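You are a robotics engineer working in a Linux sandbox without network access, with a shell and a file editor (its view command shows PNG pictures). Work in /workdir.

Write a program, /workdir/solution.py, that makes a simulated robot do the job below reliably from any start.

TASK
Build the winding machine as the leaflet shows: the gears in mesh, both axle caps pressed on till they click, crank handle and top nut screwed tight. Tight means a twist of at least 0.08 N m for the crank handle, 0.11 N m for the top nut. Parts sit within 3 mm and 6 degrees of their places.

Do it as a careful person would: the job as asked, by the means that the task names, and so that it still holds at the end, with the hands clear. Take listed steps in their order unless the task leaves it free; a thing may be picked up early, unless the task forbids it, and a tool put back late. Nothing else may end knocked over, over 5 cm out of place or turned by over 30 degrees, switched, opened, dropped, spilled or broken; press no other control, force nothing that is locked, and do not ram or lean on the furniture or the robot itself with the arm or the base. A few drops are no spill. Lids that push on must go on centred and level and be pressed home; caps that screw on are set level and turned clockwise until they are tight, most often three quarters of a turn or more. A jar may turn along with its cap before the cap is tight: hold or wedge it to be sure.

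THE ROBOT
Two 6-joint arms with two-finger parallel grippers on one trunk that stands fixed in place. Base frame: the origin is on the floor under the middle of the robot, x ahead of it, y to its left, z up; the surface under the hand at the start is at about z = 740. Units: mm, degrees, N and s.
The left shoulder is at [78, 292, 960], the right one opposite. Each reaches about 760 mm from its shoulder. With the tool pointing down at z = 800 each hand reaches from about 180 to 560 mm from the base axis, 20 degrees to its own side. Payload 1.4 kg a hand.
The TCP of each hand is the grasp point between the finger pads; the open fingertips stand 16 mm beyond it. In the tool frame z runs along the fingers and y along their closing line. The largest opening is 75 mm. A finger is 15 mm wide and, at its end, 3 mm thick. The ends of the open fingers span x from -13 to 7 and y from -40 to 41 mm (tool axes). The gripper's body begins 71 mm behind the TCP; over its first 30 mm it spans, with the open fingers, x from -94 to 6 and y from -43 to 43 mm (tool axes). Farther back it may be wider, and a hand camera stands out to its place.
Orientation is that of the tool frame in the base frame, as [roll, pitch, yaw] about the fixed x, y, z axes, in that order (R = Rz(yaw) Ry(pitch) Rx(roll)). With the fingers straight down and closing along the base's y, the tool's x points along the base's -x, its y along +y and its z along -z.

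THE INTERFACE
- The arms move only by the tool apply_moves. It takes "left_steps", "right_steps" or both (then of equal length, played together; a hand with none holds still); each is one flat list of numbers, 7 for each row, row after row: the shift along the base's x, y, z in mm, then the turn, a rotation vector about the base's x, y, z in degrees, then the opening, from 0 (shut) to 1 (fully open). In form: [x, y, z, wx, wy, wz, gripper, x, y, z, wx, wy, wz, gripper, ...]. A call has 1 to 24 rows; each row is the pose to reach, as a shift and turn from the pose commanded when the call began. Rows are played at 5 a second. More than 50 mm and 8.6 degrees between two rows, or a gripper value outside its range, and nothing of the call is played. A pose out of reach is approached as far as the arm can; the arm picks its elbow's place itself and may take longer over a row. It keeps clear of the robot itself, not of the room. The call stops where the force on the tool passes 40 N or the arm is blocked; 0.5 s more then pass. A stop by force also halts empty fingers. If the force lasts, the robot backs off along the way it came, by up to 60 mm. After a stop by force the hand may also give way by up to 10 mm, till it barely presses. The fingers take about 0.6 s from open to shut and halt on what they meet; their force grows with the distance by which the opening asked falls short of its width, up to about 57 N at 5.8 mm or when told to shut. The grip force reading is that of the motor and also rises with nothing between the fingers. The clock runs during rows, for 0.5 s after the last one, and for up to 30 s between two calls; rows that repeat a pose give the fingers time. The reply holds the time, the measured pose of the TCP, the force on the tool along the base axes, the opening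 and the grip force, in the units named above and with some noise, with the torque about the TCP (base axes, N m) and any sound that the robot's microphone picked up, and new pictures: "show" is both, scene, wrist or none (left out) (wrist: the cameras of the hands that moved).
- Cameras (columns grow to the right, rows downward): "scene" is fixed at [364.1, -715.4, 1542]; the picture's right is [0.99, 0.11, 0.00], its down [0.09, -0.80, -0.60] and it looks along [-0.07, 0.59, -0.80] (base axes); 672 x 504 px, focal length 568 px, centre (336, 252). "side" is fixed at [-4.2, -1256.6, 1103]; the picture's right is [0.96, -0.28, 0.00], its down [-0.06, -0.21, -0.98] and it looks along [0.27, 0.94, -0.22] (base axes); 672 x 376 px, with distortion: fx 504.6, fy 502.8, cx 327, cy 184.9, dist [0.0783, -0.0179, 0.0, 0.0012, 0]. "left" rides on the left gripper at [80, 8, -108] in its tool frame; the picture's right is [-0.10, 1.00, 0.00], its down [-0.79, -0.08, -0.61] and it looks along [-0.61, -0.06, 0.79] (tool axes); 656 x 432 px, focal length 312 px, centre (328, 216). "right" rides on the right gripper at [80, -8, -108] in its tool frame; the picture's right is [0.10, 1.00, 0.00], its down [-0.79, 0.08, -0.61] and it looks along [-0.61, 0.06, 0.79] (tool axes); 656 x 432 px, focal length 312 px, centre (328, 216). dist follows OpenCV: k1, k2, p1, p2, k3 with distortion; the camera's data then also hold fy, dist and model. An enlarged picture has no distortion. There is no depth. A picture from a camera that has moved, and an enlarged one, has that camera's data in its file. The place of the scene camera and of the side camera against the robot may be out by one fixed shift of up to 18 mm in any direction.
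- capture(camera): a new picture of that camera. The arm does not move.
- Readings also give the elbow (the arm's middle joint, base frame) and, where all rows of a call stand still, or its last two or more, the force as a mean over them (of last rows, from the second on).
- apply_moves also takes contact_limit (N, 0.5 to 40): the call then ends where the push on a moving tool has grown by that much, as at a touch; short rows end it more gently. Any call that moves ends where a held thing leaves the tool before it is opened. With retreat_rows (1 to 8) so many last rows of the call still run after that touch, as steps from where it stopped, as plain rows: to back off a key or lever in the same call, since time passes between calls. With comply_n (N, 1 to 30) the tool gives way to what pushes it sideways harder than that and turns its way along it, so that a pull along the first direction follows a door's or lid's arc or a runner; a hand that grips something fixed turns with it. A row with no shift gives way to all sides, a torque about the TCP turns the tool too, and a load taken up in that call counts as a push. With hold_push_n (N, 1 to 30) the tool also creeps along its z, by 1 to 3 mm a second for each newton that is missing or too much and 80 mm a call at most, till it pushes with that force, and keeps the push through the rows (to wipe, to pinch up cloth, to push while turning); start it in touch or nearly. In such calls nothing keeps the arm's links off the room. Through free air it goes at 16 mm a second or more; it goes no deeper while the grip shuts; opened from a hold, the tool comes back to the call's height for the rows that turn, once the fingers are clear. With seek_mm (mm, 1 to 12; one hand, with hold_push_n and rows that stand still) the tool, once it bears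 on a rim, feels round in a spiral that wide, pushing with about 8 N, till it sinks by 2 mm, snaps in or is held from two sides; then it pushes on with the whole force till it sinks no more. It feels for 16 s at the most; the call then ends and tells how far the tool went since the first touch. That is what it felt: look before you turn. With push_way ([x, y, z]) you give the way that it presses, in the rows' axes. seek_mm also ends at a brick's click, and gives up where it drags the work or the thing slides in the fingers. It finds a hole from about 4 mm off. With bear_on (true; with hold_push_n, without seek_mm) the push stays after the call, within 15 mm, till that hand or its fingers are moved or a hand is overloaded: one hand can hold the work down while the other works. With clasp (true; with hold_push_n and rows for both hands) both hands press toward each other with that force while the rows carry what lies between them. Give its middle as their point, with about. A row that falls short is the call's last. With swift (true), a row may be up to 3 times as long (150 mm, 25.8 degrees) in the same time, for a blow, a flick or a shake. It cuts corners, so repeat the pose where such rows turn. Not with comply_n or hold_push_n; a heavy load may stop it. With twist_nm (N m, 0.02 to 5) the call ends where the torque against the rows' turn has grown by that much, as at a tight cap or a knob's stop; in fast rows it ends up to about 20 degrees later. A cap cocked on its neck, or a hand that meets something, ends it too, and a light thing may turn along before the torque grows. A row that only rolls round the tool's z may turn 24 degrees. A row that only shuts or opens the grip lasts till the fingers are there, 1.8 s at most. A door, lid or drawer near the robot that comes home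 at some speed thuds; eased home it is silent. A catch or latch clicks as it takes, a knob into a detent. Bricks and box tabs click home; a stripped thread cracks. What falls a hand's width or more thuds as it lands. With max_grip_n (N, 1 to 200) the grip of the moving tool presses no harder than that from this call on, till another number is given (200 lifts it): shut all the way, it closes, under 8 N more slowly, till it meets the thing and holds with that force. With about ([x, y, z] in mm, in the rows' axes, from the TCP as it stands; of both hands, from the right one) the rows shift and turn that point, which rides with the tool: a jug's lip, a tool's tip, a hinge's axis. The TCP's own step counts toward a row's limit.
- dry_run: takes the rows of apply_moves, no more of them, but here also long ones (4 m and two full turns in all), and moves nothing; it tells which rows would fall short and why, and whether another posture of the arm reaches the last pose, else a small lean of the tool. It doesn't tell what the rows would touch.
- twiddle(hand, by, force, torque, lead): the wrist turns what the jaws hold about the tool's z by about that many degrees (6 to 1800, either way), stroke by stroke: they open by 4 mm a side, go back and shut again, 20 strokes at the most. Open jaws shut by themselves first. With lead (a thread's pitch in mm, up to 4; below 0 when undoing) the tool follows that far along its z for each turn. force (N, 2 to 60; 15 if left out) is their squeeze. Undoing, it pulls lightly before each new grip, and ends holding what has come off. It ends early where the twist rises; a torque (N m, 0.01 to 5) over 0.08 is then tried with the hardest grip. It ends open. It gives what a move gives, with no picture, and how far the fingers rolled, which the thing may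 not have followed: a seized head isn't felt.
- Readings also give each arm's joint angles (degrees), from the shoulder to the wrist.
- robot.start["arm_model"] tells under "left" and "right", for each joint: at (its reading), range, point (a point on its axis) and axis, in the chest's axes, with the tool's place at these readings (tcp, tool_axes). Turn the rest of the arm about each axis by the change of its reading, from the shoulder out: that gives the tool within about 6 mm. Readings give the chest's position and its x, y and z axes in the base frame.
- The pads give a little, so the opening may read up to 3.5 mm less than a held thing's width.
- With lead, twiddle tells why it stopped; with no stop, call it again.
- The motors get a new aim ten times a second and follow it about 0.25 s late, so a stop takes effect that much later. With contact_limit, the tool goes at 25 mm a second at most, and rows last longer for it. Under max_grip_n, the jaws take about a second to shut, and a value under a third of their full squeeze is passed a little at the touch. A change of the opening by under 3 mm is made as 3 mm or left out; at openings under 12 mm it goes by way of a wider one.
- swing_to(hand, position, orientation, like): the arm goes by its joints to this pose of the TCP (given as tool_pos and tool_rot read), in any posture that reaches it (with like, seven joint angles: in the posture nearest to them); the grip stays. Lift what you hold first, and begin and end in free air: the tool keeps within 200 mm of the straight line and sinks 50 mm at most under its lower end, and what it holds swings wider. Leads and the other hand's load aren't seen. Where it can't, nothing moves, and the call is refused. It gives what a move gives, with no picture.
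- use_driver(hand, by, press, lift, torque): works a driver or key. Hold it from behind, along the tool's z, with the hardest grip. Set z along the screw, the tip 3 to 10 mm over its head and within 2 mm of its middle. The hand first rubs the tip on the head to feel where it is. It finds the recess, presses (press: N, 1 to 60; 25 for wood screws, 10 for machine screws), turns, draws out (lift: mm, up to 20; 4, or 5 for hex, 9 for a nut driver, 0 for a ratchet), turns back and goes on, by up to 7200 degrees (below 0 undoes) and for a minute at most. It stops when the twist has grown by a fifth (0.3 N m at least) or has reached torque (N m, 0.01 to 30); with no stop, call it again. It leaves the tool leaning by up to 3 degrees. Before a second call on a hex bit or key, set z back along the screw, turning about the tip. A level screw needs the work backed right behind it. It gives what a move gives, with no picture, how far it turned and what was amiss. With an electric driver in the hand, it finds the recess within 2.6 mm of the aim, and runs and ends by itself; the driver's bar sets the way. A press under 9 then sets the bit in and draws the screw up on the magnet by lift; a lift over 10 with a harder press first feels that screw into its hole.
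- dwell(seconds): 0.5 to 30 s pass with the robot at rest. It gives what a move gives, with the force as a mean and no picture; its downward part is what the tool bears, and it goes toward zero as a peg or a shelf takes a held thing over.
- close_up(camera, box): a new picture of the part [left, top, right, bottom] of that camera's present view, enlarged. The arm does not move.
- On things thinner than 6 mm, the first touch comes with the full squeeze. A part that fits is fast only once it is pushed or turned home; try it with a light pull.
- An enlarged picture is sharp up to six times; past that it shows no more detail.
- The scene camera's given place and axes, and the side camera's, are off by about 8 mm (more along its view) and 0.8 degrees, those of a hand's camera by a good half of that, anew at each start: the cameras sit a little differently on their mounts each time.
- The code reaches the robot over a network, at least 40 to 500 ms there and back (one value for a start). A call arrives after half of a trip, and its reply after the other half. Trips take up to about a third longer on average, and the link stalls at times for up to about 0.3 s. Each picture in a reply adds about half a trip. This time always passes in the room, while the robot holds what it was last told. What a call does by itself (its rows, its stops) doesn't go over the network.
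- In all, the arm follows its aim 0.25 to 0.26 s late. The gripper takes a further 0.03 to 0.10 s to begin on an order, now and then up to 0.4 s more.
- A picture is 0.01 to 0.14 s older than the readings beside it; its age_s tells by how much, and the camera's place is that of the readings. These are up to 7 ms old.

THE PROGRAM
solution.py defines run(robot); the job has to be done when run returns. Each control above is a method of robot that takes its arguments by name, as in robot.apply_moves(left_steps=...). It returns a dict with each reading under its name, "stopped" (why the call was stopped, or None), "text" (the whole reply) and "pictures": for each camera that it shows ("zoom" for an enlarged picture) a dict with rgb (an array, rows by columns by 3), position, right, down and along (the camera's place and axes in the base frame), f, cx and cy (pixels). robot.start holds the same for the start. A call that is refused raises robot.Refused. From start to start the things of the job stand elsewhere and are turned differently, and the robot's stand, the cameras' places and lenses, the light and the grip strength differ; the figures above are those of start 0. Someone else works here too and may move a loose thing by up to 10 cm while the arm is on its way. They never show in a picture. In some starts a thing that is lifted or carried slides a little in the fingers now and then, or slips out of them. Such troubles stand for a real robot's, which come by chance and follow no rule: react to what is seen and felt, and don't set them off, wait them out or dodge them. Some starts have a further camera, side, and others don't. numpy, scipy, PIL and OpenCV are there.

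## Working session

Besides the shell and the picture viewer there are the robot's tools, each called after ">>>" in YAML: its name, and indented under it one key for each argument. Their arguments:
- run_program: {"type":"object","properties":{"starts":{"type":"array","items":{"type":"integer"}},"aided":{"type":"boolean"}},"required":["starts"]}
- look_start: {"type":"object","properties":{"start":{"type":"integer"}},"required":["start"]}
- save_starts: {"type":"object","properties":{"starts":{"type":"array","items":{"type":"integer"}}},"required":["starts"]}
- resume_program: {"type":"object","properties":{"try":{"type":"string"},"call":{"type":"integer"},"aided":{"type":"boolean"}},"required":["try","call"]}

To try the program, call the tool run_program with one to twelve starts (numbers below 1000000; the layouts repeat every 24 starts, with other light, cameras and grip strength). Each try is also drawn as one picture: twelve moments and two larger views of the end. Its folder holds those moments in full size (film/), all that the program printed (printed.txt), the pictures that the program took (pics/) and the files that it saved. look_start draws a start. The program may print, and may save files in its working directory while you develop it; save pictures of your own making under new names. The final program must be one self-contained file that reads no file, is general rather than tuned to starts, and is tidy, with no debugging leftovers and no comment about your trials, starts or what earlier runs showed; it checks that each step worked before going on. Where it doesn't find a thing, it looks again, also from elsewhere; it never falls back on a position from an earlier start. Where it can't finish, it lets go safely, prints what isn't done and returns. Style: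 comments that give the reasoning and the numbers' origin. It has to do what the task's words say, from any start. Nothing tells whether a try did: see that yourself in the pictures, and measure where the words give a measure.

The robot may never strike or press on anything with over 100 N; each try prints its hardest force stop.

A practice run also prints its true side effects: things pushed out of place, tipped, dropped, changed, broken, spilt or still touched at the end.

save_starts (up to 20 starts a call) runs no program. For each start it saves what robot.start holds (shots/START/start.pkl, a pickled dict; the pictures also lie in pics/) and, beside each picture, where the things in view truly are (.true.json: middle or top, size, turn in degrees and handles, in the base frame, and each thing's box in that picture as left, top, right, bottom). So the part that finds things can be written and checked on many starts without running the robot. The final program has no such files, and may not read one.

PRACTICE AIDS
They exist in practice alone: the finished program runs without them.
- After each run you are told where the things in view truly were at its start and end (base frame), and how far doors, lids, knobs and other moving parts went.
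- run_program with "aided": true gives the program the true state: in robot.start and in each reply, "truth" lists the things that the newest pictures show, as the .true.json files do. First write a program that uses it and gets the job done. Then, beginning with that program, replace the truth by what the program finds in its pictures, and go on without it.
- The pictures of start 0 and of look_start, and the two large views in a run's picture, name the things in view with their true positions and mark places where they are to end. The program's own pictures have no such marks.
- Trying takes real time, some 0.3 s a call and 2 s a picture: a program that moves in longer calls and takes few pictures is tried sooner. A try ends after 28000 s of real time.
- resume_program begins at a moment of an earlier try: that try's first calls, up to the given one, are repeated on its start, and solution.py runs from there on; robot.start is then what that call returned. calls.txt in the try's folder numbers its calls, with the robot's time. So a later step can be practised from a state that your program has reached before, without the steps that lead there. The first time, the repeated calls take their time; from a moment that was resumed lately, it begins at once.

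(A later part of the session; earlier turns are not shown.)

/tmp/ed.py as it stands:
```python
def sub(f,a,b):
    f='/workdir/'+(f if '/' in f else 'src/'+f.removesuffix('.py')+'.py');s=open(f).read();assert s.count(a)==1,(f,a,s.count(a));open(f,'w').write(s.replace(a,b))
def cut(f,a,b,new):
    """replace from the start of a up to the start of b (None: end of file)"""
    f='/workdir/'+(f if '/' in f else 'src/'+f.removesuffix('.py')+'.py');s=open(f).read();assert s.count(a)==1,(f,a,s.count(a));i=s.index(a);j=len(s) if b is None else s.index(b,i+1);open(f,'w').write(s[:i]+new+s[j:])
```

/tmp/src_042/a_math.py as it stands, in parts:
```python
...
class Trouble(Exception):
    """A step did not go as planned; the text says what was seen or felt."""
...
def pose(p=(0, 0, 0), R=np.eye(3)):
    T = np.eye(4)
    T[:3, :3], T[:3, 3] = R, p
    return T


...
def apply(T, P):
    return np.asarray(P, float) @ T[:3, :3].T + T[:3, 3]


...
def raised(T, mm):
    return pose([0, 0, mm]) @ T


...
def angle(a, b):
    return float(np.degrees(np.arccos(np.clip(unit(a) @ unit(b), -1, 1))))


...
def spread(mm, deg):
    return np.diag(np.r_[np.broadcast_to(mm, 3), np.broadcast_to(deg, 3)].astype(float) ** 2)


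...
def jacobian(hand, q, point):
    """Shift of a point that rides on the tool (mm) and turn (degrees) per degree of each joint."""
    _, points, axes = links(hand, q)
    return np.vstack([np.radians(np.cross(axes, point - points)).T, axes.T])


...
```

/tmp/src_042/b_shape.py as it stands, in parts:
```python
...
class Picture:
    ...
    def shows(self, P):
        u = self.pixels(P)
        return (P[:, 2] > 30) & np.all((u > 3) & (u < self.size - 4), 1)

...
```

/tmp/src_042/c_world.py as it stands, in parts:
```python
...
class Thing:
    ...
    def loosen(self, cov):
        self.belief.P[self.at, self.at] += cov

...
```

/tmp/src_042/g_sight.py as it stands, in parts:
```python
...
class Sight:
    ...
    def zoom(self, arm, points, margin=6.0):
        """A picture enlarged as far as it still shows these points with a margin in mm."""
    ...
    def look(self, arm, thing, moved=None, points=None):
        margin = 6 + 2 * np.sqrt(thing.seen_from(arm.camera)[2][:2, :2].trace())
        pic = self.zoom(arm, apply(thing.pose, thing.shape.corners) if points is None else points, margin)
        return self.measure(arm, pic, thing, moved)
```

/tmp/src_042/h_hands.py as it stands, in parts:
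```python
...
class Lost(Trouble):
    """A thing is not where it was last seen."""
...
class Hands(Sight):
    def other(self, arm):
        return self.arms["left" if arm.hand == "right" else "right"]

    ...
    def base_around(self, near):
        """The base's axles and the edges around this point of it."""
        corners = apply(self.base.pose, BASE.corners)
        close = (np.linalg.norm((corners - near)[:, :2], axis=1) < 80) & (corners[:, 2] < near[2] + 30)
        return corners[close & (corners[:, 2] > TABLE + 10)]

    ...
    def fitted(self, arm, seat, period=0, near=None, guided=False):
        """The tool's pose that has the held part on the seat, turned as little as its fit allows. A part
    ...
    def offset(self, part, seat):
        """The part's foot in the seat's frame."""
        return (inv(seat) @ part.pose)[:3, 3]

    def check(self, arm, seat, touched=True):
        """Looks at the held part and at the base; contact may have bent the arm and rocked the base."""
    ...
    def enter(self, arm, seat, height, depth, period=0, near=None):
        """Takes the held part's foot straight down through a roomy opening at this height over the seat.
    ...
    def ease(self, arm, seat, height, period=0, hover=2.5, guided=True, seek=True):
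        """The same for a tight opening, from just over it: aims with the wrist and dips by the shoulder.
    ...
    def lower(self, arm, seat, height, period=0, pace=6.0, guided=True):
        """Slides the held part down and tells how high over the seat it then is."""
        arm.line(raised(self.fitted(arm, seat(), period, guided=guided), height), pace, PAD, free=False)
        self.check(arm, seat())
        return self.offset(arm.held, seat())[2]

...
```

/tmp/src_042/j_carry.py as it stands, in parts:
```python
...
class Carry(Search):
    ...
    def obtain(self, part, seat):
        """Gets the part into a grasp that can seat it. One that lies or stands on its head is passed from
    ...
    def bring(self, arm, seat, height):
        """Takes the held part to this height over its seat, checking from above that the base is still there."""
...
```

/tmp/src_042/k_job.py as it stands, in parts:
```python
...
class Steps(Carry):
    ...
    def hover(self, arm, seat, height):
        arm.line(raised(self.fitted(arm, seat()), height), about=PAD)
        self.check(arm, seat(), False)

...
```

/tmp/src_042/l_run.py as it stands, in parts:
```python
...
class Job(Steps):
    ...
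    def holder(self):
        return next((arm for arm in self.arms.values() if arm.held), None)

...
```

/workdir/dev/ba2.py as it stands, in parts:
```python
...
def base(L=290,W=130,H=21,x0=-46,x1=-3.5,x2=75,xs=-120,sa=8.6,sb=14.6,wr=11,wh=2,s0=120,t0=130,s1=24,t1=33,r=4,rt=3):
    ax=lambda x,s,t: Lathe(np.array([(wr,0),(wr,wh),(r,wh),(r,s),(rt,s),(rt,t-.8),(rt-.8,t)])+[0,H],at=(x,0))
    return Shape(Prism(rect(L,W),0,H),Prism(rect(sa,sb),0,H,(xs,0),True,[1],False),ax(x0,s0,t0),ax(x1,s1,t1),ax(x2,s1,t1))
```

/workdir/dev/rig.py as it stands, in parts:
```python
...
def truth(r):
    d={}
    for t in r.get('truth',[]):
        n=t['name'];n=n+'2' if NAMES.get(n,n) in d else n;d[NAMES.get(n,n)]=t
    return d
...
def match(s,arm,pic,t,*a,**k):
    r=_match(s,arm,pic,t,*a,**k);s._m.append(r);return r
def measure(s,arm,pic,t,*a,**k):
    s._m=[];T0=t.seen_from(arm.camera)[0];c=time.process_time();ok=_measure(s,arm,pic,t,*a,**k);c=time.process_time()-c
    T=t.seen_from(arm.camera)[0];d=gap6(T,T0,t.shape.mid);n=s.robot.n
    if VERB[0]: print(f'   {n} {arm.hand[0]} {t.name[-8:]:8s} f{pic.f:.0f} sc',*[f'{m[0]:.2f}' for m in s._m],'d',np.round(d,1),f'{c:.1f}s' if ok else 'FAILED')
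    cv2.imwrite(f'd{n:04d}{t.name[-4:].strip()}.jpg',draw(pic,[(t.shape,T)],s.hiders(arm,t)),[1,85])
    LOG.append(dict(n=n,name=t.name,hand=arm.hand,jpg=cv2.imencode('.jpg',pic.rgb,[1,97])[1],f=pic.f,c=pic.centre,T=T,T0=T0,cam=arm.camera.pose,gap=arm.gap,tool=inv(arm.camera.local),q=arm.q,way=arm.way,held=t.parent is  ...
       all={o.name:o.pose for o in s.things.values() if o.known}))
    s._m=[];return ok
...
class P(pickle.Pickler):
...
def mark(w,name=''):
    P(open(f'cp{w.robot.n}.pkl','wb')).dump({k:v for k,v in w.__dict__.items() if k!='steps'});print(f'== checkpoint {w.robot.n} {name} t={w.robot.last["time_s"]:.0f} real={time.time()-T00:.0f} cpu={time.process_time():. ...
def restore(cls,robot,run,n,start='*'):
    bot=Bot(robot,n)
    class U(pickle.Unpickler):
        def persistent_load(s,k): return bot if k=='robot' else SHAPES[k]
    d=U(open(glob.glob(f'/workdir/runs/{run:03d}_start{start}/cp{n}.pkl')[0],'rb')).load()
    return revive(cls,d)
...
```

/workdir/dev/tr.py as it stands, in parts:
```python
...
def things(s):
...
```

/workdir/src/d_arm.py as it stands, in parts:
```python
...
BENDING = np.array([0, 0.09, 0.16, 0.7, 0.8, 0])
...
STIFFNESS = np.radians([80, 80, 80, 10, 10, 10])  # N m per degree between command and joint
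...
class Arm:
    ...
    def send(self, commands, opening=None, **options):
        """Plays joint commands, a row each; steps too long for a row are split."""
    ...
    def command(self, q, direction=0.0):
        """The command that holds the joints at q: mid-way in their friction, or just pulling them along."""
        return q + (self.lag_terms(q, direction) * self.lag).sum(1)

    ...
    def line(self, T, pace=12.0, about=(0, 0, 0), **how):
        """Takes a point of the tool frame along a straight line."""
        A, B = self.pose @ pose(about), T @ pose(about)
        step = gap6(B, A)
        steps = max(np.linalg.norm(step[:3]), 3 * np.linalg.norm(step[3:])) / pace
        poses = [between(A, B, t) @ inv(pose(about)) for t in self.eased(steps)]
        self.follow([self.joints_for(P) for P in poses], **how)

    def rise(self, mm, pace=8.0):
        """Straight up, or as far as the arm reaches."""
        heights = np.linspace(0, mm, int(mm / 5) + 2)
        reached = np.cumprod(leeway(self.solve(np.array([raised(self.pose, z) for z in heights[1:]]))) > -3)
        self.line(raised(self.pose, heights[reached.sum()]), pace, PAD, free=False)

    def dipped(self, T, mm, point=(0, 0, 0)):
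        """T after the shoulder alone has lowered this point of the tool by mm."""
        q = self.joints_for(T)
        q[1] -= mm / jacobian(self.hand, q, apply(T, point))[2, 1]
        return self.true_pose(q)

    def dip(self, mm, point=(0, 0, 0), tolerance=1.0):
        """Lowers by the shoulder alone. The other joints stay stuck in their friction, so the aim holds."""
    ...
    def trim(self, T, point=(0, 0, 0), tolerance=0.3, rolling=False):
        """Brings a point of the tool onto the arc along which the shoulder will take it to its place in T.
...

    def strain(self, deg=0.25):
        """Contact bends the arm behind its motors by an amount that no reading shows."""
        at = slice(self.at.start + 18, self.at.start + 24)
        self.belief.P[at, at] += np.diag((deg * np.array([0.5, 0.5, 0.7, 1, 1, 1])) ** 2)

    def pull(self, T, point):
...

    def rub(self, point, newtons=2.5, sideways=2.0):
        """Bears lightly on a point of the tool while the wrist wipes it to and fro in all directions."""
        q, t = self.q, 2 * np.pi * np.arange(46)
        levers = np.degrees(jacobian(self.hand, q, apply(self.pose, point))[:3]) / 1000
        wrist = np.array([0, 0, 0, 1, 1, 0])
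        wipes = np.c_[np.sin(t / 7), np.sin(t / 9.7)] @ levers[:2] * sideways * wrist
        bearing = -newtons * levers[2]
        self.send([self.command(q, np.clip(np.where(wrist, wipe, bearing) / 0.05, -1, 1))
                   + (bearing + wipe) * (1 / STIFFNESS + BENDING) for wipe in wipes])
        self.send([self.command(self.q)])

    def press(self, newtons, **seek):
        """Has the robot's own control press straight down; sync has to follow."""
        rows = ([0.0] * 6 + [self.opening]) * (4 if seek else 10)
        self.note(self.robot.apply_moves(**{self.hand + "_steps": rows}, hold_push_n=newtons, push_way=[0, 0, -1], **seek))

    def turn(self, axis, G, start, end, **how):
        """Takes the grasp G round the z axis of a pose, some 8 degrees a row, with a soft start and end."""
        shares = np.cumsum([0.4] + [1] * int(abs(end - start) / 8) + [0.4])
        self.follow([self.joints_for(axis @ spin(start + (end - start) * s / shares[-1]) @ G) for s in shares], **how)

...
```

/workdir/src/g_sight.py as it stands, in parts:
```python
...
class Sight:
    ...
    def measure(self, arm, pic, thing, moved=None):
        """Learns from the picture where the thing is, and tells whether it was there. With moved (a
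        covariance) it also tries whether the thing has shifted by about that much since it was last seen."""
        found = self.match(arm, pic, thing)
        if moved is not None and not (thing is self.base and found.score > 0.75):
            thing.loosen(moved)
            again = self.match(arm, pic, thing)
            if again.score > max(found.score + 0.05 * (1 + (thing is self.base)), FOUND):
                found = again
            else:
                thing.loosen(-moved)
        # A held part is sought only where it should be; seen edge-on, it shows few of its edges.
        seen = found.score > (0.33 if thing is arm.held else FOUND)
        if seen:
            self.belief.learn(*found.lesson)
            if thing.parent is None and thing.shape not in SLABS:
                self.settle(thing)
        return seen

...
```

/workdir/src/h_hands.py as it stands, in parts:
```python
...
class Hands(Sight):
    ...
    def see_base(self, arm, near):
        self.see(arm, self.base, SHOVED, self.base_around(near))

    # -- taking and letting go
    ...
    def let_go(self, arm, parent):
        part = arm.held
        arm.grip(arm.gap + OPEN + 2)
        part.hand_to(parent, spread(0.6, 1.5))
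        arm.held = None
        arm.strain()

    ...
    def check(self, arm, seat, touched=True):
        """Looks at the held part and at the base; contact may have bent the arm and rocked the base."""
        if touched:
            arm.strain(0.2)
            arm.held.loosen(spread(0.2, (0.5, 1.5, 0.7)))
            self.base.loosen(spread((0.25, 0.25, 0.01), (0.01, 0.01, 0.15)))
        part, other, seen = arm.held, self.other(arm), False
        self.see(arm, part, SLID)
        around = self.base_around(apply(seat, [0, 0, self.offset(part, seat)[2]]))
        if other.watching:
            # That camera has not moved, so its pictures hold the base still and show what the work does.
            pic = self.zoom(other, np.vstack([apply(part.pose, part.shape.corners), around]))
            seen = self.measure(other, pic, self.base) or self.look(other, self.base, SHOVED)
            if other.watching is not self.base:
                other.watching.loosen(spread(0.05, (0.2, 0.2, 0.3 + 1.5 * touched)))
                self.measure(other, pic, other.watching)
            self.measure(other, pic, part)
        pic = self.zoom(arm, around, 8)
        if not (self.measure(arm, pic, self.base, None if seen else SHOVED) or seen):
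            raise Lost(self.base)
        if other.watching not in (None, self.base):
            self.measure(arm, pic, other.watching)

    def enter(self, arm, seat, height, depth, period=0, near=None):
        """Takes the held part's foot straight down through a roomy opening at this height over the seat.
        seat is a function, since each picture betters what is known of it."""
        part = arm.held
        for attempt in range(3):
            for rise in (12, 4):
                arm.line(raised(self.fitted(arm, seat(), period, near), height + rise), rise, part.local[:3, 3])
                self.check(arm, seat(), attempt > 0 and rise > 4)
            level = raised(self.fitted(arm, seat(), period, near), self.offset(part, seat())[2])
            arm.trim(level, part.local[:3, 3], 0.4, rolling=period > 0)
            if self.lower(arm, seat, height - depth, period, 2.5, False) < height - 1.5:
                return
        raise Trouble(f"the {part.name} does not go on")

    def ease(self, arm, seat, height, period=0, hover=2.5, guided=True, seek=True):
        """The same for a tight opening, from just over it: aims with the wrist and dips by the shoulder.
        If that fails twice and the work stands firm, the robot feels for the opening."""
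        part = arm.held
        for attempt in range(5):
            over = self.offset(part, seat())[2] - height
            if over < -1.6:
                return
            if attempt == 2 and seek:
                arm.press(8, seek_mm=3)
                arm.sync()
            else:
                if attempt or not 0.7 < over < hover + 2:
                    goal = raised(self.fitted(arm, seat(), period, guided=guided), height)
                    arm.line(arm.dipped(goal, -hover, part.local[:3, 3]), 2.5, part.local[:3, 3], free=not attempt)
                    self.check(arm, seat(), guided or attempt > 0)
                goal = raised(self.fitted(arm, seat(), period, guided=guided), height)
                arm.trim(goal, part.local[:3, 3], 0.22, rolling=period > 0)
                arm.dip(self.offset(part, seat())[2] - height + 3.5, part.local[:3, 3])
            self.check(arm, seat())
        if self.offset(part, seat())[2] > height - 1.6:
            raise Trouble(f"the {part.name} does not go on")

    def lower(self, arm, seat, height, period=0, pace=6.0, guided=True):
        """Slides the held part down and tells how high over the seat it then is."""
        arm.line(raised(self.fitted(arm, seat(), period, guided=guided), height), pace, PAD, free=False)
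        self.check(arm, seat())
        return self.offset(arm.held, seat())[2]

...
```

View /workdir/v/m.jpg

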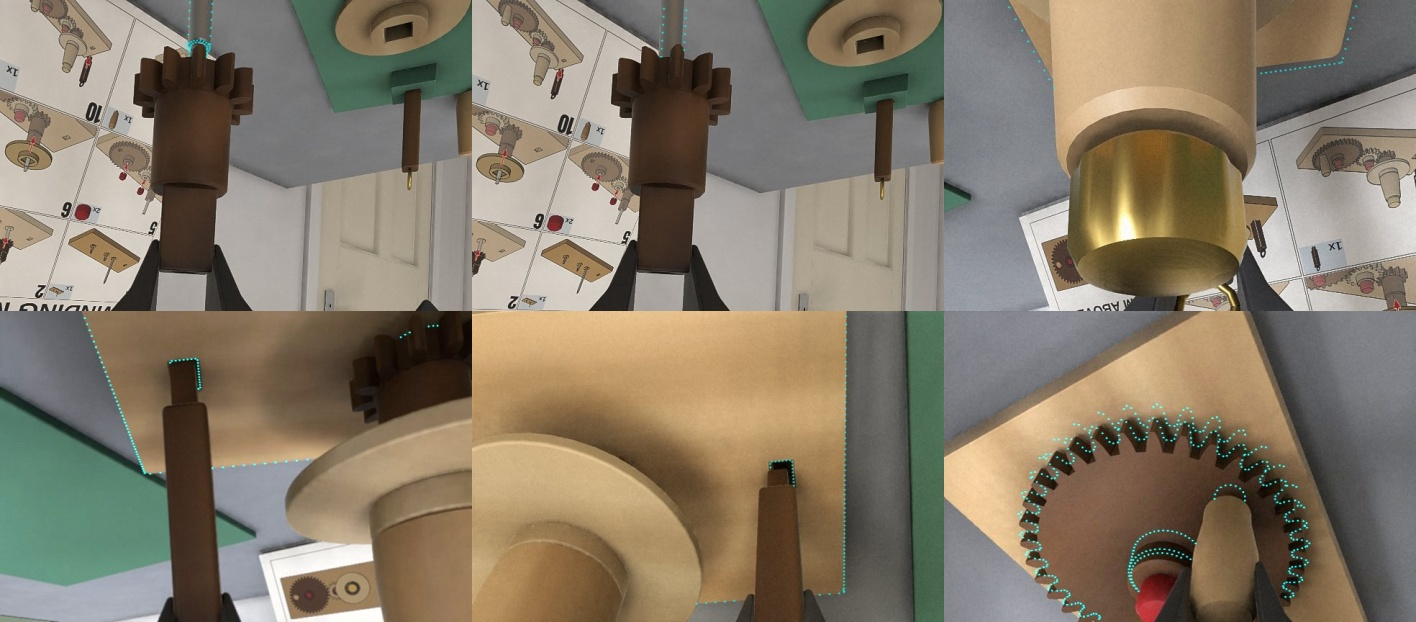

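```bash
cd /workdir; sed -n "/===== crank handle/,\$p" runs/042_start0/log.txt | sed -n 12,52p | cut -c1-100; sed -n '/^class Search/,$p' src/i_find.py
```

```text
 668 take right crank handle 17.8 -> 1.00
   671 r k handle f1210 sc 0.75 0.75 d [ 0. -0.  0. -0.  0.  0.] 0.2s
   675 l k handle f1277 sc 0.78 0.79 d [ 3.3  0.4 -1.8  0.2  1.7 -0.6] 0.3s
   677 l k handle f1166 sc 0.79 0.80 d [-0.4 -0.5 -0.4  0.1  0.1  0. ] 0.2s
   679 l k handle f1066 sc 0.82 0.83 d [-0.1 -0.  -0.1  0.1 -0.   0.1] 0.2s
 680 clasp left crank handle 20.6 -> 
   684 l k handle f1040 sc 0.83 0.83 d [ 0.2  0.1 -0.2  0.4  0.1  0.1] 0.2s
 685 hand_over right 20.6 -> 
   687 l k handle f1082 sc 0.70 0.70 d [ 0.   0.  -0.1 -0.   0.   0.1] 0.2s
   689 r base     f440 sc 0.83 d [-0.4  0.4  0.4 -0.1  0.  -0.1] 0.3s
 692 bring left 40.0 -> 
   694 l k handle f1083 sc 0.82 0.82 d [ 0.  -0.  -0.   0.   0.   0.1] 0.3s
   695 r base     f1115 sc 0.00 d [0. 0. 0. 0. 0. 0.] FAILED
   696 r base     f442 sc 0.84 d [ 0.3 -0.1  0.2 -0.   0.   0. ] 0.2s
   696 r rge gear f1115 sc 0.79 d [ 0.1  0.1 -0.   0.2  0.2  0.1] 0.2s
   696 r k handle f1115 sc 0.50 d [-1.2 -0.6 -1.   0.1  0.1 -0.2] 0.1s
   697 l base     f616 sc 0.77 d [-1.2  1.6 -0.  -0.2 -0.1 -0. ] 0.3s
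   697 l rge gear f616 sc 0.80 d [-0.   0.7  0.4 -0.   0.1  0.1] 0.1s
   699 l k handle f1086 sc 0.83 0.83 d [ 0.  -0.  -0.1  0.   0.1 -0.1] 0.3s
   700 r base     f1179 sc 0.00 d [0. 0. 0. 0. 0. 0.] FAILED
   701 r base     f442 sc 0.83 d [ 0.  -0.   0.1 -0.   0.  -0. ] 0.2s
   701 r rge gear f1179 sc 0.80 d [0.1 0.  0.  0.3 0.1 0.1] 0.1s
   701 r k handle f1179 sc 0.44 d [-0.2  0.2 -0.1 -0.   0.1  0. ] 0.0s
   702 l base     f597 sc 0.80 d [-0.4  0.5 -0.2 -0.1 -0.1 -0. ] 0.1s
   702 l rge gear f597 sc 0.80 d [ 0.   0.3  0.1  0.1 -0.   0.1] 0.1s
   712 l k handle f1073 sc 0.83 0.83 d [ 0.1 -0.1 -0.1  0.1  0.1  0.2] 0.3s
   713 r base     f1188 sc 0.00 d [0. 0. 0. 0. 0. 0.] FAILED
   714 r base     f441 sc 0.82 d [ 0.1 -0.1 -0.  -0.   0.   0. ] 0.2s
   714 r rge gear f1188 sc 0.79 d [-0.   0.   0.2  1.1 -0.2  0.7] 0.2s
   714 r k handle f1188 sc 0.83 d [-1.2 -1.1 -1.6  0.2  0.7 -0.5] 0.1s
   715 l base     f593 sc 0.74 d [-0.4  0.1  0.2 -0.  -0.  -0.1] 0.2s
   715 l rge gear f593 sc 0.80 d [ 0.   0.1  0.3 -0.1 -0.3  0.1] 0.1s
rose 6.797844648157252
   721 l k handle f1088 sc 0.82 0.83 d [ 0.   0.  -0.1  0.1  0.2 -0.1] 0.3s
   722 r base     f1105 sc 0.00 d [0. 0. 0. 0. 0. 0.] FAILED
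   723 r base     f440 sc 0.82 d [ 0.  -0.   0.1 -0.   0.  -0. ] 0.2s
   723 r rge gear f1105 sc 0.79 d [ 0.  -0.2 -0.1 -0.9  0.8 -0.6] 0.1s
   723 r k handle f1105 sc 0.55 d [-0.4 -0.1 -0.5  0.1 -0.1 -0.1] 0.1s
   724 l base     f612 sc 0.80 d [-1.2  1.2 -0.2 -0.2 -0.2  0. ] 0.2s
   724 l rge gear f612 sc 0.80 d [-0.   0.3  0.1  0.1  0.2  0.3] 0.1s
   726 l k handle f1089 sc 0.83 0.83 d [ 0.  -0.  -0.1  0.   0.1 -0.1] 0.3s
class Search(Hands):
    def __init__(self, robot):
        super().__init__(robot)
        self.probe = Thing(self.belief, "probe", CAP)

    def overview(self, arm, x, y, distance=400, yaw=None):
        self.park(self.other(arm))
        if arm.gap < 70:
            arm.grip(75)
        # A second look at the same place comes from a slightly different side.
        yaw = (-25 * SIDE[arm.hand] if yaw is None else yaw) + self.random.uniform(-25, 25)
        if any(self.view(arm, np.array([x, y, TABLE]), mm, yaw, 0) for mm in (distance, 280)):
            return Overview(arm.picture(), arm.camera.pose, arm.camera.local, arm.fingers.shape)

    def find_slab(self, arm, slab, x, y):
        """Finds the base or a board near this place: its rectangle by colour, then its pose by edges."""
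        colour, size, chart = "wood" if slab is self.base else "green", 2 * slab.shape.hi[:2], Chart()
        near = (np.linalg.norm(CHART[..., :2] - [x, y], axis=-1) < 230) & (CHART[..., 0] > 250)
        aim, yaw, slab.known = np.array([x, y]), None, False
        for shift in ((0, 0), (0, 0), (110, 0), (0, 0), (-80, 0), (0, 0), (0, 130), (0, -130), (0, 0)):
            view = self.overview(arm, *(aim + shift), yaw=yaw)
            if view is None:
                continue
            chart.add(view)
            score, T = chart.rectangle(colour, size, range(0, 180, 4), near)
            print('rect', slab.name, score, T[:2, 3], heading(T[:, 0]))
            centred, aim = np.linalg.norm(T[:2, 3] - aim - shift) < 120, T[:2, 3] if score > 0.3 else aim
            if score > 0.4 and centred and self.fit_slab(arm, self.zoom(arm, apply(T, slab.shape.corners), 45), slab, T):
                return
            if score > 0.4 and slab is self.base:
                # Both its ends show best when it lies across the picture.
                yaw = wrap(heading(T[:, 1]) + 25 * SIDE[arm.hand], 180) - 25 * SIDE[arm.hand]
        raise Trouble(f"the {slab.name} is not to be seen")

    def fit_slab(self, arm, pic, slab, T):
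        """The long sides alone fit either way round and anywhere along; what stands on the slab decides."""
        turn, tries = np.kron(np.eye(2), T[:3, :3]), []
        cov = turn @ spread((12, 10, 0.2), (0.05, 0.05, 4)) @ turn.T
        for along in (0, 25, -25, 50, -50)[:5 if slab is self.base else 1]:
            for way in (0, 180):
                slab.put(T @ spin(way) @ pose([along, 0, 0]), cov)
                found = self.match(arm, pic, slab)
                tries.append((found.score + self.fittings(arm, pic, slab, found.pose), found.score, found.pose))
            if max(t[1] for t in tries) > 0.68:
                break
        print('flips', [(round(float(t[0] - t[1]), 2), round(float(t[1]), 2)) for t in tries])
        _, score, seen = max(tries, key=lambda t: t[0])
        T = arm.camera.pose @ seen
        slab.put(pose([*T[:2, 3], TABLE]) @ spin(twist(T)), cov / 4)
        slab.known = score > 0.55 and self.measure(arm, pic, slab)
        return slab.known

    def find_leaflet(self, chart):
        """The leaflet is 420 mm wide and leans back by 27 degrees; beside it there is 100 mm more room."""
        where = (CHART[..., 0] > self.base.pose[0, 3] + 100) & (np.abs(CHART[..., 1]) < 170)
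        score, T = chart.rectangle("white", (50, 420), range(-6, 7, 3), where)
        print('leaflet', score, T[:2, 3], heading(T[:, 0]))
        self.leaflet = T @ pose([-25, 0, 0], rot([0, 27, 0]))

    def spot(self, arm, view):
        """Tells what each unexplained patch of a part's colour is, by its edges in an enlarged picture."""
        loose = [t for t in self.things.values() if t.shape in LOOKS and (t.parent is None or not t.known)]
        scene = self.scene()
        for colour in ("red", "brass", "wood"):
            for blob in list(view.blobs(colour, [t for t in self.things.values() if t.known])):
                guesses = sorted(((overlap, shape, T) for shape in {t.shape for t in loose} if LOOKS[shape][0] == colour
                                  for overlap, T in view.guesses(blob, shape, scene)), key=lambda g: -g[0])[:6]
                guesses = [g for g in guesses if g[0] > max(0.55, guesses[0][0] - 0.2)]
                if all(t.known for t in loose if any(g[1] is t.shape for g in guesses)):
                    continue
                pic = self.zoom(arm, apply(guesses[0][2], guesses[0][1].corners), 10)
                score, overlap, shape, T, cov = self.identify(arm, pic, guesses)
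                missing = [t for t in loose if t.shape is shape and not t.known]
                # The guide's few straight edges match many a shadow; more is asked of it.
                if missing and score > (0.62 if shape is GUIDE else 0.52) and overlap > 0.58 + 0.07 * (shape is GUIDE):
                    missing[0].put(T, cov)
                    self.measure(arm, pic, missing[0])
                    if shape is LARGE:
                        self.find_insert(arm, pic, missing[0])

    def identify(self, arm, pic, guesses):
        """The guess that explains most edges, covers the patch, and needn't sink into the table for it."""
        tries = []
        for overlap, shape, T in guesses:
            turn = np.kron(np.eye(2), T[:3, :3])
            cov = spread((4, 4, 2.5), 0) + turn @ spread(0, (8, 8, max(shape.period / 3, 1))) @ turn.T
            self.probe.shape = shape
            self.probe.put(T, cov)
            found = self.match(arm, pic, self.probe)
            sunk = apply(T, shape.mid)[2] - apply(arm.camera.pose @ found.pose, shape.mid)[2]
            tries.append((found, overlap - (sunk / 18) ** 2, shape, T, cov))
        most = max(t[0].edges for t in tries) + 1
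        print('tries', [(next(k for k, v in KIT.items() if v is t[2])[-6:], round(angle(t[3][:3, 2], UP)), round(t[0].score, 2), t[0].edges, round(t[1], 2)) for t in tries])
        found, *guess = max(tries, key=lambda t: (t[0].score - FOUND) * t[0].edges / most + t[1] / 2)
        return found.score, *guess

    def find_insert(self, arm, pic, gear):
        """The teeth tell the large gear's turn only up to a tooth; the bright brass tells the rest."""
        ring = np.array([[CRANK, 0, 10] + rot([0, 0, a]) @ [4.3, 0, 0] for a in range(0, 360, 20)])
        T, F = inv(arm.camera.pose) @ gear.pose, tints(pic)
        u = np.float32([pic.pixels(apply(T @ spin(yaw), ring)) for yaw in YAWS])
        brass = np.median(cv2.remap(F[..., 1] - F[..., 0] + 0.3 * F[..., 2], u[..., 0], u[..., 1], cv2.INTER_LINEAR), 1)
        print('insert', np.sort(brass - np.median(brass))[-3:])
        gear.local = gear.local @ spin(YAWS[brass.argmax()])
        return brass.max() - np.median(brass) > 0.2

    def calibrate(self, arm):
        """Views of the base from several sides show how far the arm's readings are off."""
        self.park(self.other(arm))
        for yaw, lean in ((-30, 5), (10, 20), (-70, 5), (-40, 35)):
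            if self.view(arm, apply(self.base.pose, [0, 0, 40]), 330, yaw * SIDE[arm.hand], lean):
                if not self.look(arm, self.base, SHOVED):
                    self.find_slab(arm, self.base, *self.base.pose[:2, 3])

    def survey(self):
        for arm in self.arms.values():
            arm.sync()
            arm.grip(75)
            self.measure(arm, arm.picture(), arm.fingers)
        self.find_slab(self.arms["right"], self.base, 420, -20)  # the middle of the table
        chart = Chart()
        for arm in self.arms["right"], self.arms["left"]:
            self.calibrate(arm)
            x, y = self.base.pose[:2, 3]
            self.find_slab(arm, self.things[arm.hand + " board"], x + 20, y / 2 + 320 * SIDE[arm.hand])
        self.things["yarn guide"].put(self.things["left board"].pose @ HOLDER, spread((1.5, 1.5, 1), (1, 1, 3)))
        self.confirm(self.things["yarn guide"])
        for arm in self.arms.values():
            board = self.things[arm.hand + " board"].mid
            for dx, dy in ((-80, 0), (100, 40), (200, -240)):
                view = self.overview(arm, board[0] + dx, board[1] + dy * SIDE[arm.hand])
                if view:
                    chart.add(view)
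                    self.spot(arm, view)
        self.find_leaflet(chart)
        for part in self.things.values():
            # A part that stays hidden is sought again when its turn comes.
            with contextlib.suppress(Trouble):
                if not part.known:
                    self.find(part)

    def nearer(self, y):
        return min((a for a in self.arms.values() if not a.held), key=lambda a: -y * SIDE[a.hand])

    def confirm(self, part):
        """Forgets where a loose part is, unless a close look shows it there."""
        arm, score = self.nearer(part.mid[1]), 0
        self.park(self.other(arm))
        if self.view(arm, part.mid, 280, -25 * SIDE[arm.hand], 0, [t for t in self.things.values() if t.known and t is not part]):
            part.loosen(NUDGED / 4)
            pic = self.zoom(arm, apply(part.pose, part.shape.corners), 12)
            score = self.match(arm, pic, part).score
        part.known = score > 0.55 and self.measure(arm, pic, part)
        return part.known

    def find(self, part):
        """Looks for a part all over the table, first where it was last."""
        if part.known and self.confirm(part):
            return
        x, y = self.base.pose[:2, 3]
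        spots = [(x + dx, y / 2 + dy, 400) for dx in (-110, 40, 190) for dy in (-450, -270, -90, 90, 270, 450)]
        last = part.mid[:2] if part.local[:3, 3].any() else np.array([x, y + (-330 if part.shape in (LARGE, IDLER, SPINDLE, CAP, HANDLE) else 330)])
        spots.sort(key=lambda s: np.linalg.norm(s[:2] - last))
        for x, y, distance in [(*last, 300)] + spots + [(x + 60, y + 70, 280) for x, y, _ in spots]:
            arm = self.nearer(y)
            view = self.overview(arm, x, y, distance)
            if view:
                self.spot(arm, view)
            if part.known:
                return
        raise Trouble(f"the {part.name} is not to be seen")
```

```bash
cd /workdir; PYTHONPATH=/tmp python3 - <<'E'
from ed import *
cut('d_arm','    def rub(self','    def press(self','''    def rub(self, point, rolling=False, newtons=2.0, sideways=1.5):
        """Bears lightly on a point of the tool while the wrist wipes it to and fro in all directions, ever
        wider and with too little force to shift the base. A part on the rim of its opening slips in."""
        q, t = self.q, np.arange(46)
        levers = np.degrees(jacobian(self.hand, q, apply(self.pose, point))[:3]) / 1000
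        waves = np.sin(2 * np.pi * t[:, None] / [7, 9.7, 15]) * np.minimum(0.3 + t / 30, 1)[:, None]
        wipes = np.c_[np.zeros((len(t), 3)), sideways * waves[:, :2] @ levers[:2, 3:5], 0.25 * rolling * waves[:, 2]]
        bearing = -newtons * levers[2]
        self.send([self.command(q, np.clip(np.r_[bearing[:3], wipe[3:]] / 0.05, -1, 1))
                   + (bearing + wipe) * (1 / STIFFNESS + BENDING) for wipe in wipes])
        self.send([self.command(self.q)])

''')
sub('d_arm','''    def strain(self, deg=0.25):
        """Contact bends the arm behind its motors by an amount that no reading shows."""
        at = slice(self.at.start + 18, self.at.start + 24)
        self.belief.P[at, at] += np.diag((deg * np.array([0.5, 0.5, 0.7, 1, 1, 1])) ** 2)
''','''    def loosen(self, square_degrees):
        """Contact bends the arm behind its motors by an amount that no reading shows."""
        at = slice(self.at.start + 18, self.at.start + 24)
        self.belief.P[at, at] += square_degrees * np.diag([0.5, 0.5, 0.7, 1, 1, 1]) ** 2
''')
sub('h_hands','arm.strain()','arm.loosen(0.25 ** 2)')
sub('h_hands','arm.strain(0.2)','arm.loosen(0.2 ** 2)')
cut('g_sight','''        found = self.match(arm, pic, thing)
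        if moved''','        # A held part is sought','''        def retry(loose, doubt):
            loose.loosen(doubt)
            again = self.match(arm, pic, thing)
            if again.score > max(found.score + 0.05 * (1 + (thing is self.base)), FOUND):
                return again
            loose.loosen(-doubt)
            return found

        found = self.match(arm, pic, thing)
        if moved is not None and not (thing is self.base and found.score > 0.75):
            found = retry(thing, moved)
        # Now and then an arm is some millimetres farther off than the filter thinks.
        if thing is self.base and found.score < 0.6:
            found = retry(arm, 0.6 ** 2)
''')
sub('h_hands','''        self.see(arm, self.base, SHOVED, self.base_around(near))
''','''        if not self.look(arm, self.base, SHOVED, self.base_around(near)):
            self.see(arm, self.base, SHOVED)
''')
cut('h_hands','''        part, other, seen = arm.held''','    def enter(','''        part, other, seen = arm.held, self.other(arm), False
        shown = self.look(arm, part, SLID)
        around = self.base_around(apply(seat, [0, 0, self.offset(part, seat)[2]]))
        if other.watching:
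            # That camera has not moved, so its pictures hold the base still and show what the work does.
            pic = self.zoom(other, np.vstack([apply(part.pose, part.shape.corners), around]))
            seen = self.measure(other, pic, self.base) or self.look(other, self.base, SHOVED)
            if other.watching is not self.base:
                other.watching.loosen(spread(0.05, (0.2, 0.2, 0.3 + 1.5 * touched)))
                self.measure(other, pic, other.watching)
            shown |= self.measure(other, pic, part, None if shown else SLID)
        if not shown:
            raise Lost(part)
        pic = self.zoom(arm, around, 8)
        if not (self.measure(arm, pic, self.base, None if seen else SHOVED) or seen):
            self.see(arm, self.base, SHOVED)
        if other.watching not in (None, self.base):
            self.measure(arm, pic, other.watching)

''')
sub('h_hands','''            if self.lower(arm, seat, height - depth, period, 2.5, False) < height - 1.5:
                return
''','''            if (self.lower(arm, seat, height - depth, period, 2.5, False) < height - 1.5
                    or self.rub(arm, seat, period > 0) < height - 1.5):
                return
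''')
cut('h_hands','    def ease(','    def lower(','''    def ease(self, arm, seat, height, hover=2.5, guided=True):
        """The same for a tight opening, from just over it: aims with the wrist and dips by the shoulder."""
        part = arm.held

        def over():
            return self.offset(part, seat())[2] - height

        def goal():
            return raised(self.fitted(arm, seat(), guided=guided), height)

        for attempt in range(4):
            if over() < -1.6:
                return
            if attempt or not 0.7 < over() < hover + 2:
                arm.line(arm.dipped(goal(), -hover, part.local[:3, 3]), 2.5, part.local[:3, 3], free=not (attempt or guided))
                self.check(arm, seat(), guided or attempt > 0)
            arm.trim(goal(), part.local[:3, 3], 0.22)
            arm.dip(over() + 3.5, part.local[:3, 3])
            self.check(arm, seat())
            if over() > -1.6:
                self.rub(arm, seat)
        if over() > -1.6:
            raise Trouble(f"the {part.name} does not go on")

    def rub(self, arm, seat, rolling=False):
        """Rubs the held part on the rim that it rests on, and tells how high over the seat it then is."""
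        arm.rub(arm.held.local[:3, 3], rolling)
        self.check(arm, seat())
        return self.offset(arm.held, seat())[2]

''')
E
grep -n "strain\|seek" src/*.py dev/rig.py
cat > solution.py <<'E'
import sys;sys.path.insert(0,'/workdir/dev')
from rig import *
@guarded
def run(robot):
    w=restore(Job,robot,42,230,0);VERB[0]=0
    name,seat,put,_=w.steps[3];part=w.things[name]
    arm=w.obtain(part,seat)
    w.bring(arm,seat,35);w.hover(arm,seat,18)
    print('lean',angle(arm.pose[:3,2],-UP));mark(w)
    for i in range(10):
        off=rot([0,0,i*130])@[1.3,0,0];N,S=[(2,1.5),(2,1.0)][i%2]
        goal=lambda:pose(off)@raised(w.fitted(arm,seat(),guided=False),8.5)
        arm.rise(6,3)
        arm.line(arm.dipped(goal(),-2.5,part.local[:3,3]),2.5,part.local[:3,3],free=False);w.check(arm,seat())
        arm.trim(goal(),part.local[:3,3],0.22);arm.dip(w.offset(part,seat())[2]-8.5+3.5,part.local[:3,3]);w.check(arm,seat())
        a=w.offset(part,seat());t0=angle(part.pose[:3,2],UP)
        if a[2]>8.5-1.6:
            arm.rub(part.local[:3,3],False,N,S);w.check(arm,seat())
        print('TRIAL',N,S,a,'->',w.offset(part,seat()),f'tilt {t0:.1f} {angle(part.pose[:3,2],UP):.1f}',w.base.pose[:2,3],w.robot.truth['base']['centre'],arm.clicked)
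E
```

```text
src/d_arm.py:288:    def press(self, newtons, **seek):
src/d_arm.py:290:        rows = ([0.0] * 6 + [self.opening]) * (4 if seek else 10)
src/d_arm.py:291:        self.note(self.robot.apply_moves(**{self.hand + "_steps": rows}, hold_push_n=newtons, push_way=[0, 0, -1], **seek))
```

>>> resume_program:
  try: "042_start0"
  call: 230
  aided: true

```text
start 0: the program ran to its end; ended at 705 s after 192 calls; force stops 0; side effects: gear winder cap1 is still touched; picture: runs/044_start0/film.png
truly, at the start (base frame, mm): machine base middle [383.0, -14.0, 816.0], turned 141.0 degrees; large gear middle [473.0, -303.0, 757.0], turned -100.0 degrees; idler gear middle [271.0, -224.0, 756.0], turned -34.0 degrees; spindle gear middle [280.0, -297.0, 780.0], turned 169.0 degrees; yarn plate middle [513.0, 318.0, 754.0], turned -14.0 degrees; winding core middle [282.0, 250.0, 776.0], turned -97.0 degrees; yarn guide middle [432.0, 359.0, 801.0], turned 4.0 degrees; axle cap middle [273.0, -424.0, 750.0], turned 75.0 degrees; axle cap middle [503.0, -392.0, 753.0], turned -118.0 degrees; crank handle middle [378.0, -450.0, 753.0], turned -178.0 degrees; top nut middle [497.0, 206.0, 754.0], turned -161.0 degrees; machine parts board middle [377.0, 295.0, 751.0], turned -86.0 degrees; gear board middle [403.0, -327.0, 749.0], turned -100.0 degrees; machine leaflet middle [687.0, -78.0, 873.0], turned -89.0 degrees
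truly, at the end (base frame, mm): machine base middle [383.0, -14.0, 816.0], turned 141.0 degrees; large gear middle [324.0, 32.0, 775.0], turned 78.0 degrees; idler gear middle [386.0, -17.0, 775.0], turned 93.0 degrees; spindle gear middle [419.0, -43.0, 798.0], turned 130.0 degrees; yarn plate middle [513.0, 318.0, 754.0], turned -14.0 degrees; winding core middle [282.0, 250.0, 776.0], turned -97.0 degrees; yarn guide middle [432.0, 359.0, 801.0], turned 4.0 degrees; axle cap middle [273.0, -424.0, 750.0], turned 75.0 degrees; axle cap middle [383.0, -28.0, 800.0], turned -10.0 degrees; crank handle middle [378.0, -450.0, 753.0], turned -178.0 degrees; top nut middle [497.0, 206.0, 754.0], turned -161.0 degrees; machine parts board middle [377.0, 295.0, 751.0], turned -86.0 degrees; machine leaflet middle [687.0, -78.0, 873.0], turned -89.0 degrees; gear board middle [403.0, -327.0, 749.0], turned -100.0 degrees
```

```bash
cd /workdir; cat runs/044_start0/log.txt | cut -c1-170
```

```text
lean 0.5081053430510395
== checkpoint 259  t=443 real=402 cpu=5
TRIAL 2 1.5 [-2.55 -0.51  7.8 ] -> [-3.78  8.74  8.48] tilt 0.9 2.8 [383.15 -15.49] [383.0, -14.0, 816.0] False
TRIAL 2 1.0 [1.9  1.69 7.93] -> [0.13 2.74 8.13] tilt 1.1 0.9 [382.95 -15.64] [383.0, -14.0, 816.0] False
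TRIAL 2 1.5 [-1.58  1.73  7.9 ] -> [-3.35  5.69  8.21] tilt 0.4 1.5 [382.81 -15.94] [383.0, -14.0, 816.0] False
TRIAL 2 1.0 [-0.79  0.2   7.14] -> [ 0.18 -0.25  0.06] tilt 0.5 0.5 [383.11 -15.59] [383.0, -14.0, 816.0] False
TRIAL 2 1.5 [1.33 1.62 7.88] -> [-1.2   7.83  8.22] tilt 0.6 1.3 [382.8  -15.76] [383.0, -14.0, 816.0] False
TRIAL 2 1.0 [-1.41  0.75  8.12] -> [-2.    3.74  8.05] tilt 0.3 1.0 [382.71 -15.76] [383.0, -14.0, 816.0] False
TRIAL 2 1.5 [ 0.4  -0.35  3.89] -> [ 0.4  -0.35  3.89] tilt 0.6 0.6 [382.94 -15.58] [383.0, -14.0, 816.0] False
TRIAL 2 1.0 [1.06 0.27 6.9 ] -> [1.06 0.27 6.9 ] tilt 0.5 0.5 [382.95 -15.72] [383.0, -14.0, 816.0] False
TRIAL 2 1.5 [-2.03  0.25  7.8 ] -> [-5.19 10.89 -1.29] tilt 0.1 2.4 [382.91 -15.57] [383.0, -14.0, 816.0] False
TRIAL 2 1.0 [-4.18 10.43  4.64] -> [-4.18 10.43  4.64] tilt 2.8 2.8 [382.54 -15.23] [383.0, -14.0, 816.0] False
```

```bash
cd /workdir; PYTHONPATH=/tmp python3 - <<'E'
from ed import *
sub('d_arm','np.minimum(0.3 + t / 30, 1)[:, None]','np.minimum(0.5 + t / 40, 1)[:, None]')
sub('d_arm',"np.r_[bearing[:3], wipe[3:]] / 0.05","np.r_[bearing[:3] / 0.05, wipe[3:] / 0.02]")
sub('d_arm',"-1, 1))\n                   + (bearing","-1, 1))\n                   + (bearing")
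E
cat > solution.py <<'E'
import sys;sys.path.insert(0,'/workdir/dev')
from rig import *
@guarded
def run(robot):
    w=restore(Job,robot,44,259,0);VERB[0]=0
    name,seat,put,_=w.steps[3];part=w.things[name]
    arm=w.holder()
    for i in range(12):
        off=rot([0,0,i*130])@[1.0,0,0];N,S=[(2,0.3),(2,0.5),(3.5,0.6)][i%3]
        goal=lambda:pose(off)@raised(w.fitted(arm,seat(),guided=False),8.5)
        arm.rise(max(10-w.offset(part,seat())[2],2),3)
        arm.line(arm.dipped(goal(),-2.5,part.local[:3,3]),2.5,part.local[:3,3],free=False);w.check(arm,seat())
        arm.trim(goal(),part.local[:3,3],0.22);arm.dip(w.offset(part,seat())[2]-8.5+3.5,part.local[:3,3]);w.check(arm,seat())
        a=w.offset(part,seat());t0=angle(part.pose[:3,2],UP)
        if a[2]>8.5-1.6:
            arm.rub(part.local[:3,3],False,N,S);w.check(arm,seat())
        print('TRIAL',N,S,off[:2],a,'->',w.offset(part,seat()),f'tilt {t0:.1f} {angle(part.pose[:3,2],UP):.1f}',arm.clicked)
E
```

```text
(no output)
```

>>> resume_program:
  try: "044_start0"
  call: 259
  aided: true

```text
start 0: the program ran to its end; ended at 747 s after 190 calls; force stops 0; side effects: gear winder cap1 is still touched; picture: runs/045_start0/film.png
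truly, at the start (base frame, mm): machine base middle [383.0, -14.0, 816.0], turned 141.0 degrees; large gear middle [473.0, -303.0, 757.0], turned -100.0 degrees; idler gear middle [271.0, -224.0, 756.0], turned -34.0 degrees; spindle gear middle [280.0, -297.0, 780.0], turned 169.0 degrees; yarn plate middle [513.0, 318.0, 754.0], turned -14.0 degrees; winding core middle [282.0, 250.0, 776.0], turned -97.0 degrees; yarn guide middle [432.0, 359.0, 801.0], turned 4.0 degrees; axle cap middle [273.0, -424.0, 750.0], turned 75.0 degrees; axle cap middle [503.0, -392.0, 753.0], turned -118.0 degrees; crank handle middle [378.0, -450.0, 753.0], turned -178.0 degrees; top nut middle [497.0, 206.0, 754.0], turned -161.0 degrees; machine parts board middle [377.0, 295.0, 751.0], turned -86.0 degrees; gear board middle [403.0, -327.0, 749.0], turned -100.0 degrees; machine leaflet middle [687.0, -78.0, 873.0], turned -89.0 degrees
truly, at the end (base frame, mm): machine base middle [370.0, -24.0, 816.0], turned 148.0 degrees; large gear middle [306.0, 15.0, 775.0], turned 85.0 degrees; idler gear middle [373.0, -26.0, 775.0], turned 100.0 degrees; spindle gear middle [409.0, -49.0, 798.0], turned 137.0 degrees; yarn plate middle [513.0, 318.0, 754.0], turned -14.0 degrees; winding core middle [282.0, 250.0, 776.0], turned -97.0 degrees; yarn guide middle [432.0, 359.0, 801.0], turned 4.0 degrees; axle cap middle [273.0, -424.0, 750.0], turned 75.0 degrees; axle cap middle [373.0, -26.0, 794.0], turned 2.0 degrees; crank handle middle [378.0, -450.0, 753.0], turned -178.0 degrees; top nut middle [497.0, 206.0, 754.0], turned -161.0 degrees; machine parts board middle [377.0, 295.0, 751.0], turned -86.0 degrees; machine leaflet middle [687.0, -78.0, 873.0], turned -89.0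 degrees; gear board middle [403.0, -327.0, 749.0], turned -100.0 degrees
```

```bash
cd /workdir; cat runs/045_start0/log.txt | cut -c1-170
```

```text
TRIAL 2 0.3 [1. 0.] [-2.35 -0.84  7.65] -> [-2.85  0.12  7.84] tilt 0.6 0.8 False
TRIAL 2 0.5 [-0.64  0.77] [0.66 0.12 6.69] -> [0.66 0.12 6.69] tilt 0.7 0.7 False
   ## 310 heard: snap
TRIAL 3.5 0.6 [-0.17 -0.98] [0.15 0.61 7.15] -> [ 0.4  -0.55 -1.12] tilt 1.1 0.5 True
TRIAL 2 0.3 [0.87 0.5 ] [ 0.39 -0.75 -1.2 ] -> [ 0.39 -0.75 -1.2 ] tilt 0.3 0.3 True
TRIAL 2 0.5 [-0.94  0.34] [ 0.33 -0.46 -1.11] -> [ 0.33 -0.46 -1.11] tilt 0.4 0.4 True
TRIAL 3.5 0.6 [ 0.34 -0.94] [ 0.28 -0.27 -0.99] -> [ 0.28 -0.27 -0.99] tilt 0.8 0.8 True
TRIAL 2 0.3 [0.5  0.87] [ 0.33 -0.2  -1.14] -> [ 0.33 -0.2  -1.14] tilt 0.9 0.9 True
TRIAL 2 0.5 [-0.98 -0.17] [ 0.17 -0.57 -0.79] -> [ 0.17 -0.57 -0.79] tilt 1.1 1.1 True
TRIAL 3.5 0.6 [ 0.77 -0.64] [ 0.19 -0.49 -0.92] -> [ 0.19 -0.49 -0.92] tilt 0.9 0.9 True
TRIAL 2 0.3 [-0.  1.] [ 0.14 -0.51 -0.85] -> [ 0.14 -0.51 -0.85] tilt 0.7 0.7 True
TRIAL 2 0.5 [-0.77 -0.64] [ 0.1  -0.59 -0.92] -> [ 0.1  -0.59 -0.92] tilt 0.9 0.9 True
TRIAL 3.5 0.6 [ 0.98 -0.17] [ 0.25 -0.54 -1.08] -> [ 0.25 -0.54 -1.08] tilt 0.4 0.4 True
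```

```bash
cd /workdir; for s in 0 2 4 5 6 7 8 9 10 11; do awk '/=====/{c=$2" "$3} / leave /{if(c~/cap|nut|handle/) printf "%s:%s ", substr(c,1,3), $NF}' runs/042_start$s/log.txt; echo; done; PYTHONPATH=/tmp python3 - <<'E'
from ed import *
cut('d_arm','    def rub(self','    def press(self','''    def rub(self, point, rolling=False):
        """Bears with 2 N on a point of the tool while the wrist wipes it to and fro in all directions with
        1.5 N, too little to shift the base. A part that an axle keeps near its opening slips in."""
        q, t = self.q, np.arange(46)
        levers = np.degrees(jacobian(self.hand, q, apply(self.pose, point))[:3]) / 1000
        waves = np.sin(2 * np.pi * t[:, None] / [7, 9.7, 15])
        wipes = np.c_[np.zeros((len(t), 3)), 1.5 * waves[:, :2] @ levers[:2, 3:5], 0.25 * rolling * waves[:, 2]]
        bearing = -2.0 * levers[2]
        self.send([self.command(q, np.clip(np.r_[bearing[:3], wipe[3:]] / 0.05, -1, 1))
                   + (bearing + wipe) * (1 / STIFFNESS + BENDING) for wipe in wipes])
        self.send([self.command(self.q)])

''')
cut('h_hands','    def enter(','    def lower(','''    def sunk(self, part, seat, height):
        """Whether the part's foot has gone into the opening at this height over the seat."""
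        x, y, z = self.offset(part, seat())
        if z < height - 1.6 and np.hypot(x, y) > 4:
            raise Trouble(f"the {part.name} has gone down beside its place")
        return z < height - 1.6

    def enter(self, arm, seat, height, depth, period=0, near=None, guided=False):
        """Takes the held part's foot straight down through a roomy opening at this height over the seat.
        seat is a function, since each picture betters what is known of it."""
        part = arm.held
        for rise in (12, 4):
            arm.line(raised(self.fitted(arm, seat(), period, near), height + rise), rise, part.local[:3, 3])
            self.check(arm, seat(), False)
        level = raised(self.fitted(arm, seat(), period, near), self.offset(part, seat())[2])
        arm.trim(level, part.local[:3, 3], 0.4, rolling=period > 0)
        self.lower(arm, seat, height - depth, period, 2.5, False)
        if not self.sunk(part, seat, height):
            self.ease(arm, seat, height, period, guided)
            self.lower(arm, seat, min(height - depth, self.offset(part, seat())[2]), period, 2.5, False)

    def ease(self, arm, seat, height, period=0, guided=False, seek=False):
        """The same for a tight opening, from 2.5 mm over it: aims with the wrist and dips by the shoulder.
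        A guided part that stays on the rim is rubbed in. With seek, the robot's own control feels for the
        opening after the second miss; it presses too hard for a long part or a work that can turn."""
        part, touched = arm.held, guided

        def over():
            return self.offset(part, seat())[2] - height

        def goal():
            return raised(self.fitted(arm, seat(), period, guided=guided), height)

        for attempt in range(4):
            if self.sunk(part, seat, height):
                return
            if over() < 0.7:
                arm.rise(2.5, 2)
                touched = True
            if attempt or not 0.7 < over() < 4.5 or touched > guided:
                arm.line(arm.dipped(goal(), -2.5, part.local[:3, 3]), 2.5, part.local[:3, 3], free=not touched)
                self.check(arm, seat(), touched)
            arm.trim(goal(), part.local[:3, 3], 0.22, rolling=period > 0)
            arm.dip(over() + 3.5, part.local[:3, 3])
            self.check(arm, seat())
            if not self.sunk(part, seat, height) and (guided or seek and attempt == 1):
                arm.rub(part.local[:3, 3], period > 0) if guided else arm.seek()
                self.check(arm, seat())
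        if not self.sunk(part, seat, height):
            raise Trouble(f"the {part.name} does not go on")

''')
E
sed -n '/def press(self/,/def turn/p' src/d_arm.py
```

```text
fir:-0.62 sec:-0.22 top:8.00 
fir:0.41 sec:-0.03 top:7.67 cra:3.93 
fir:-0.32 sec:-0.12 top:5.27 cra:4.83 
fir:-0.18 sec:-0.09 top:4.80 cra:5.00 
fir:1.12 sec:-0.23 top:7.51 
fir:1.20 sec:-0.11 top:6.11 cra:4.68 
fir:1.05 sec:0.92 top:7.03 cra:4.47 
fir:-0.72 sec:-0.35 top:7.26 cra:4.19 
fir:0.92 sec:-0.31 top:7.16 
fir:-0.33 sec:-0.02 top:7.69 
    def press(self, newtons, **seek):
        """Has the robot's own control press straight down; sync has to follow."""
        rows = ([0.0] * 6 + [self.opening]) * (4 if seek else 10)
        self.note(self.robot.apply_moves(**{self.hand + "_steps": rows}, hold_push_n=newtons, push_way=[0, 0, -1], **seek))

    def turn(self, axis, G, start, end, **how):
```

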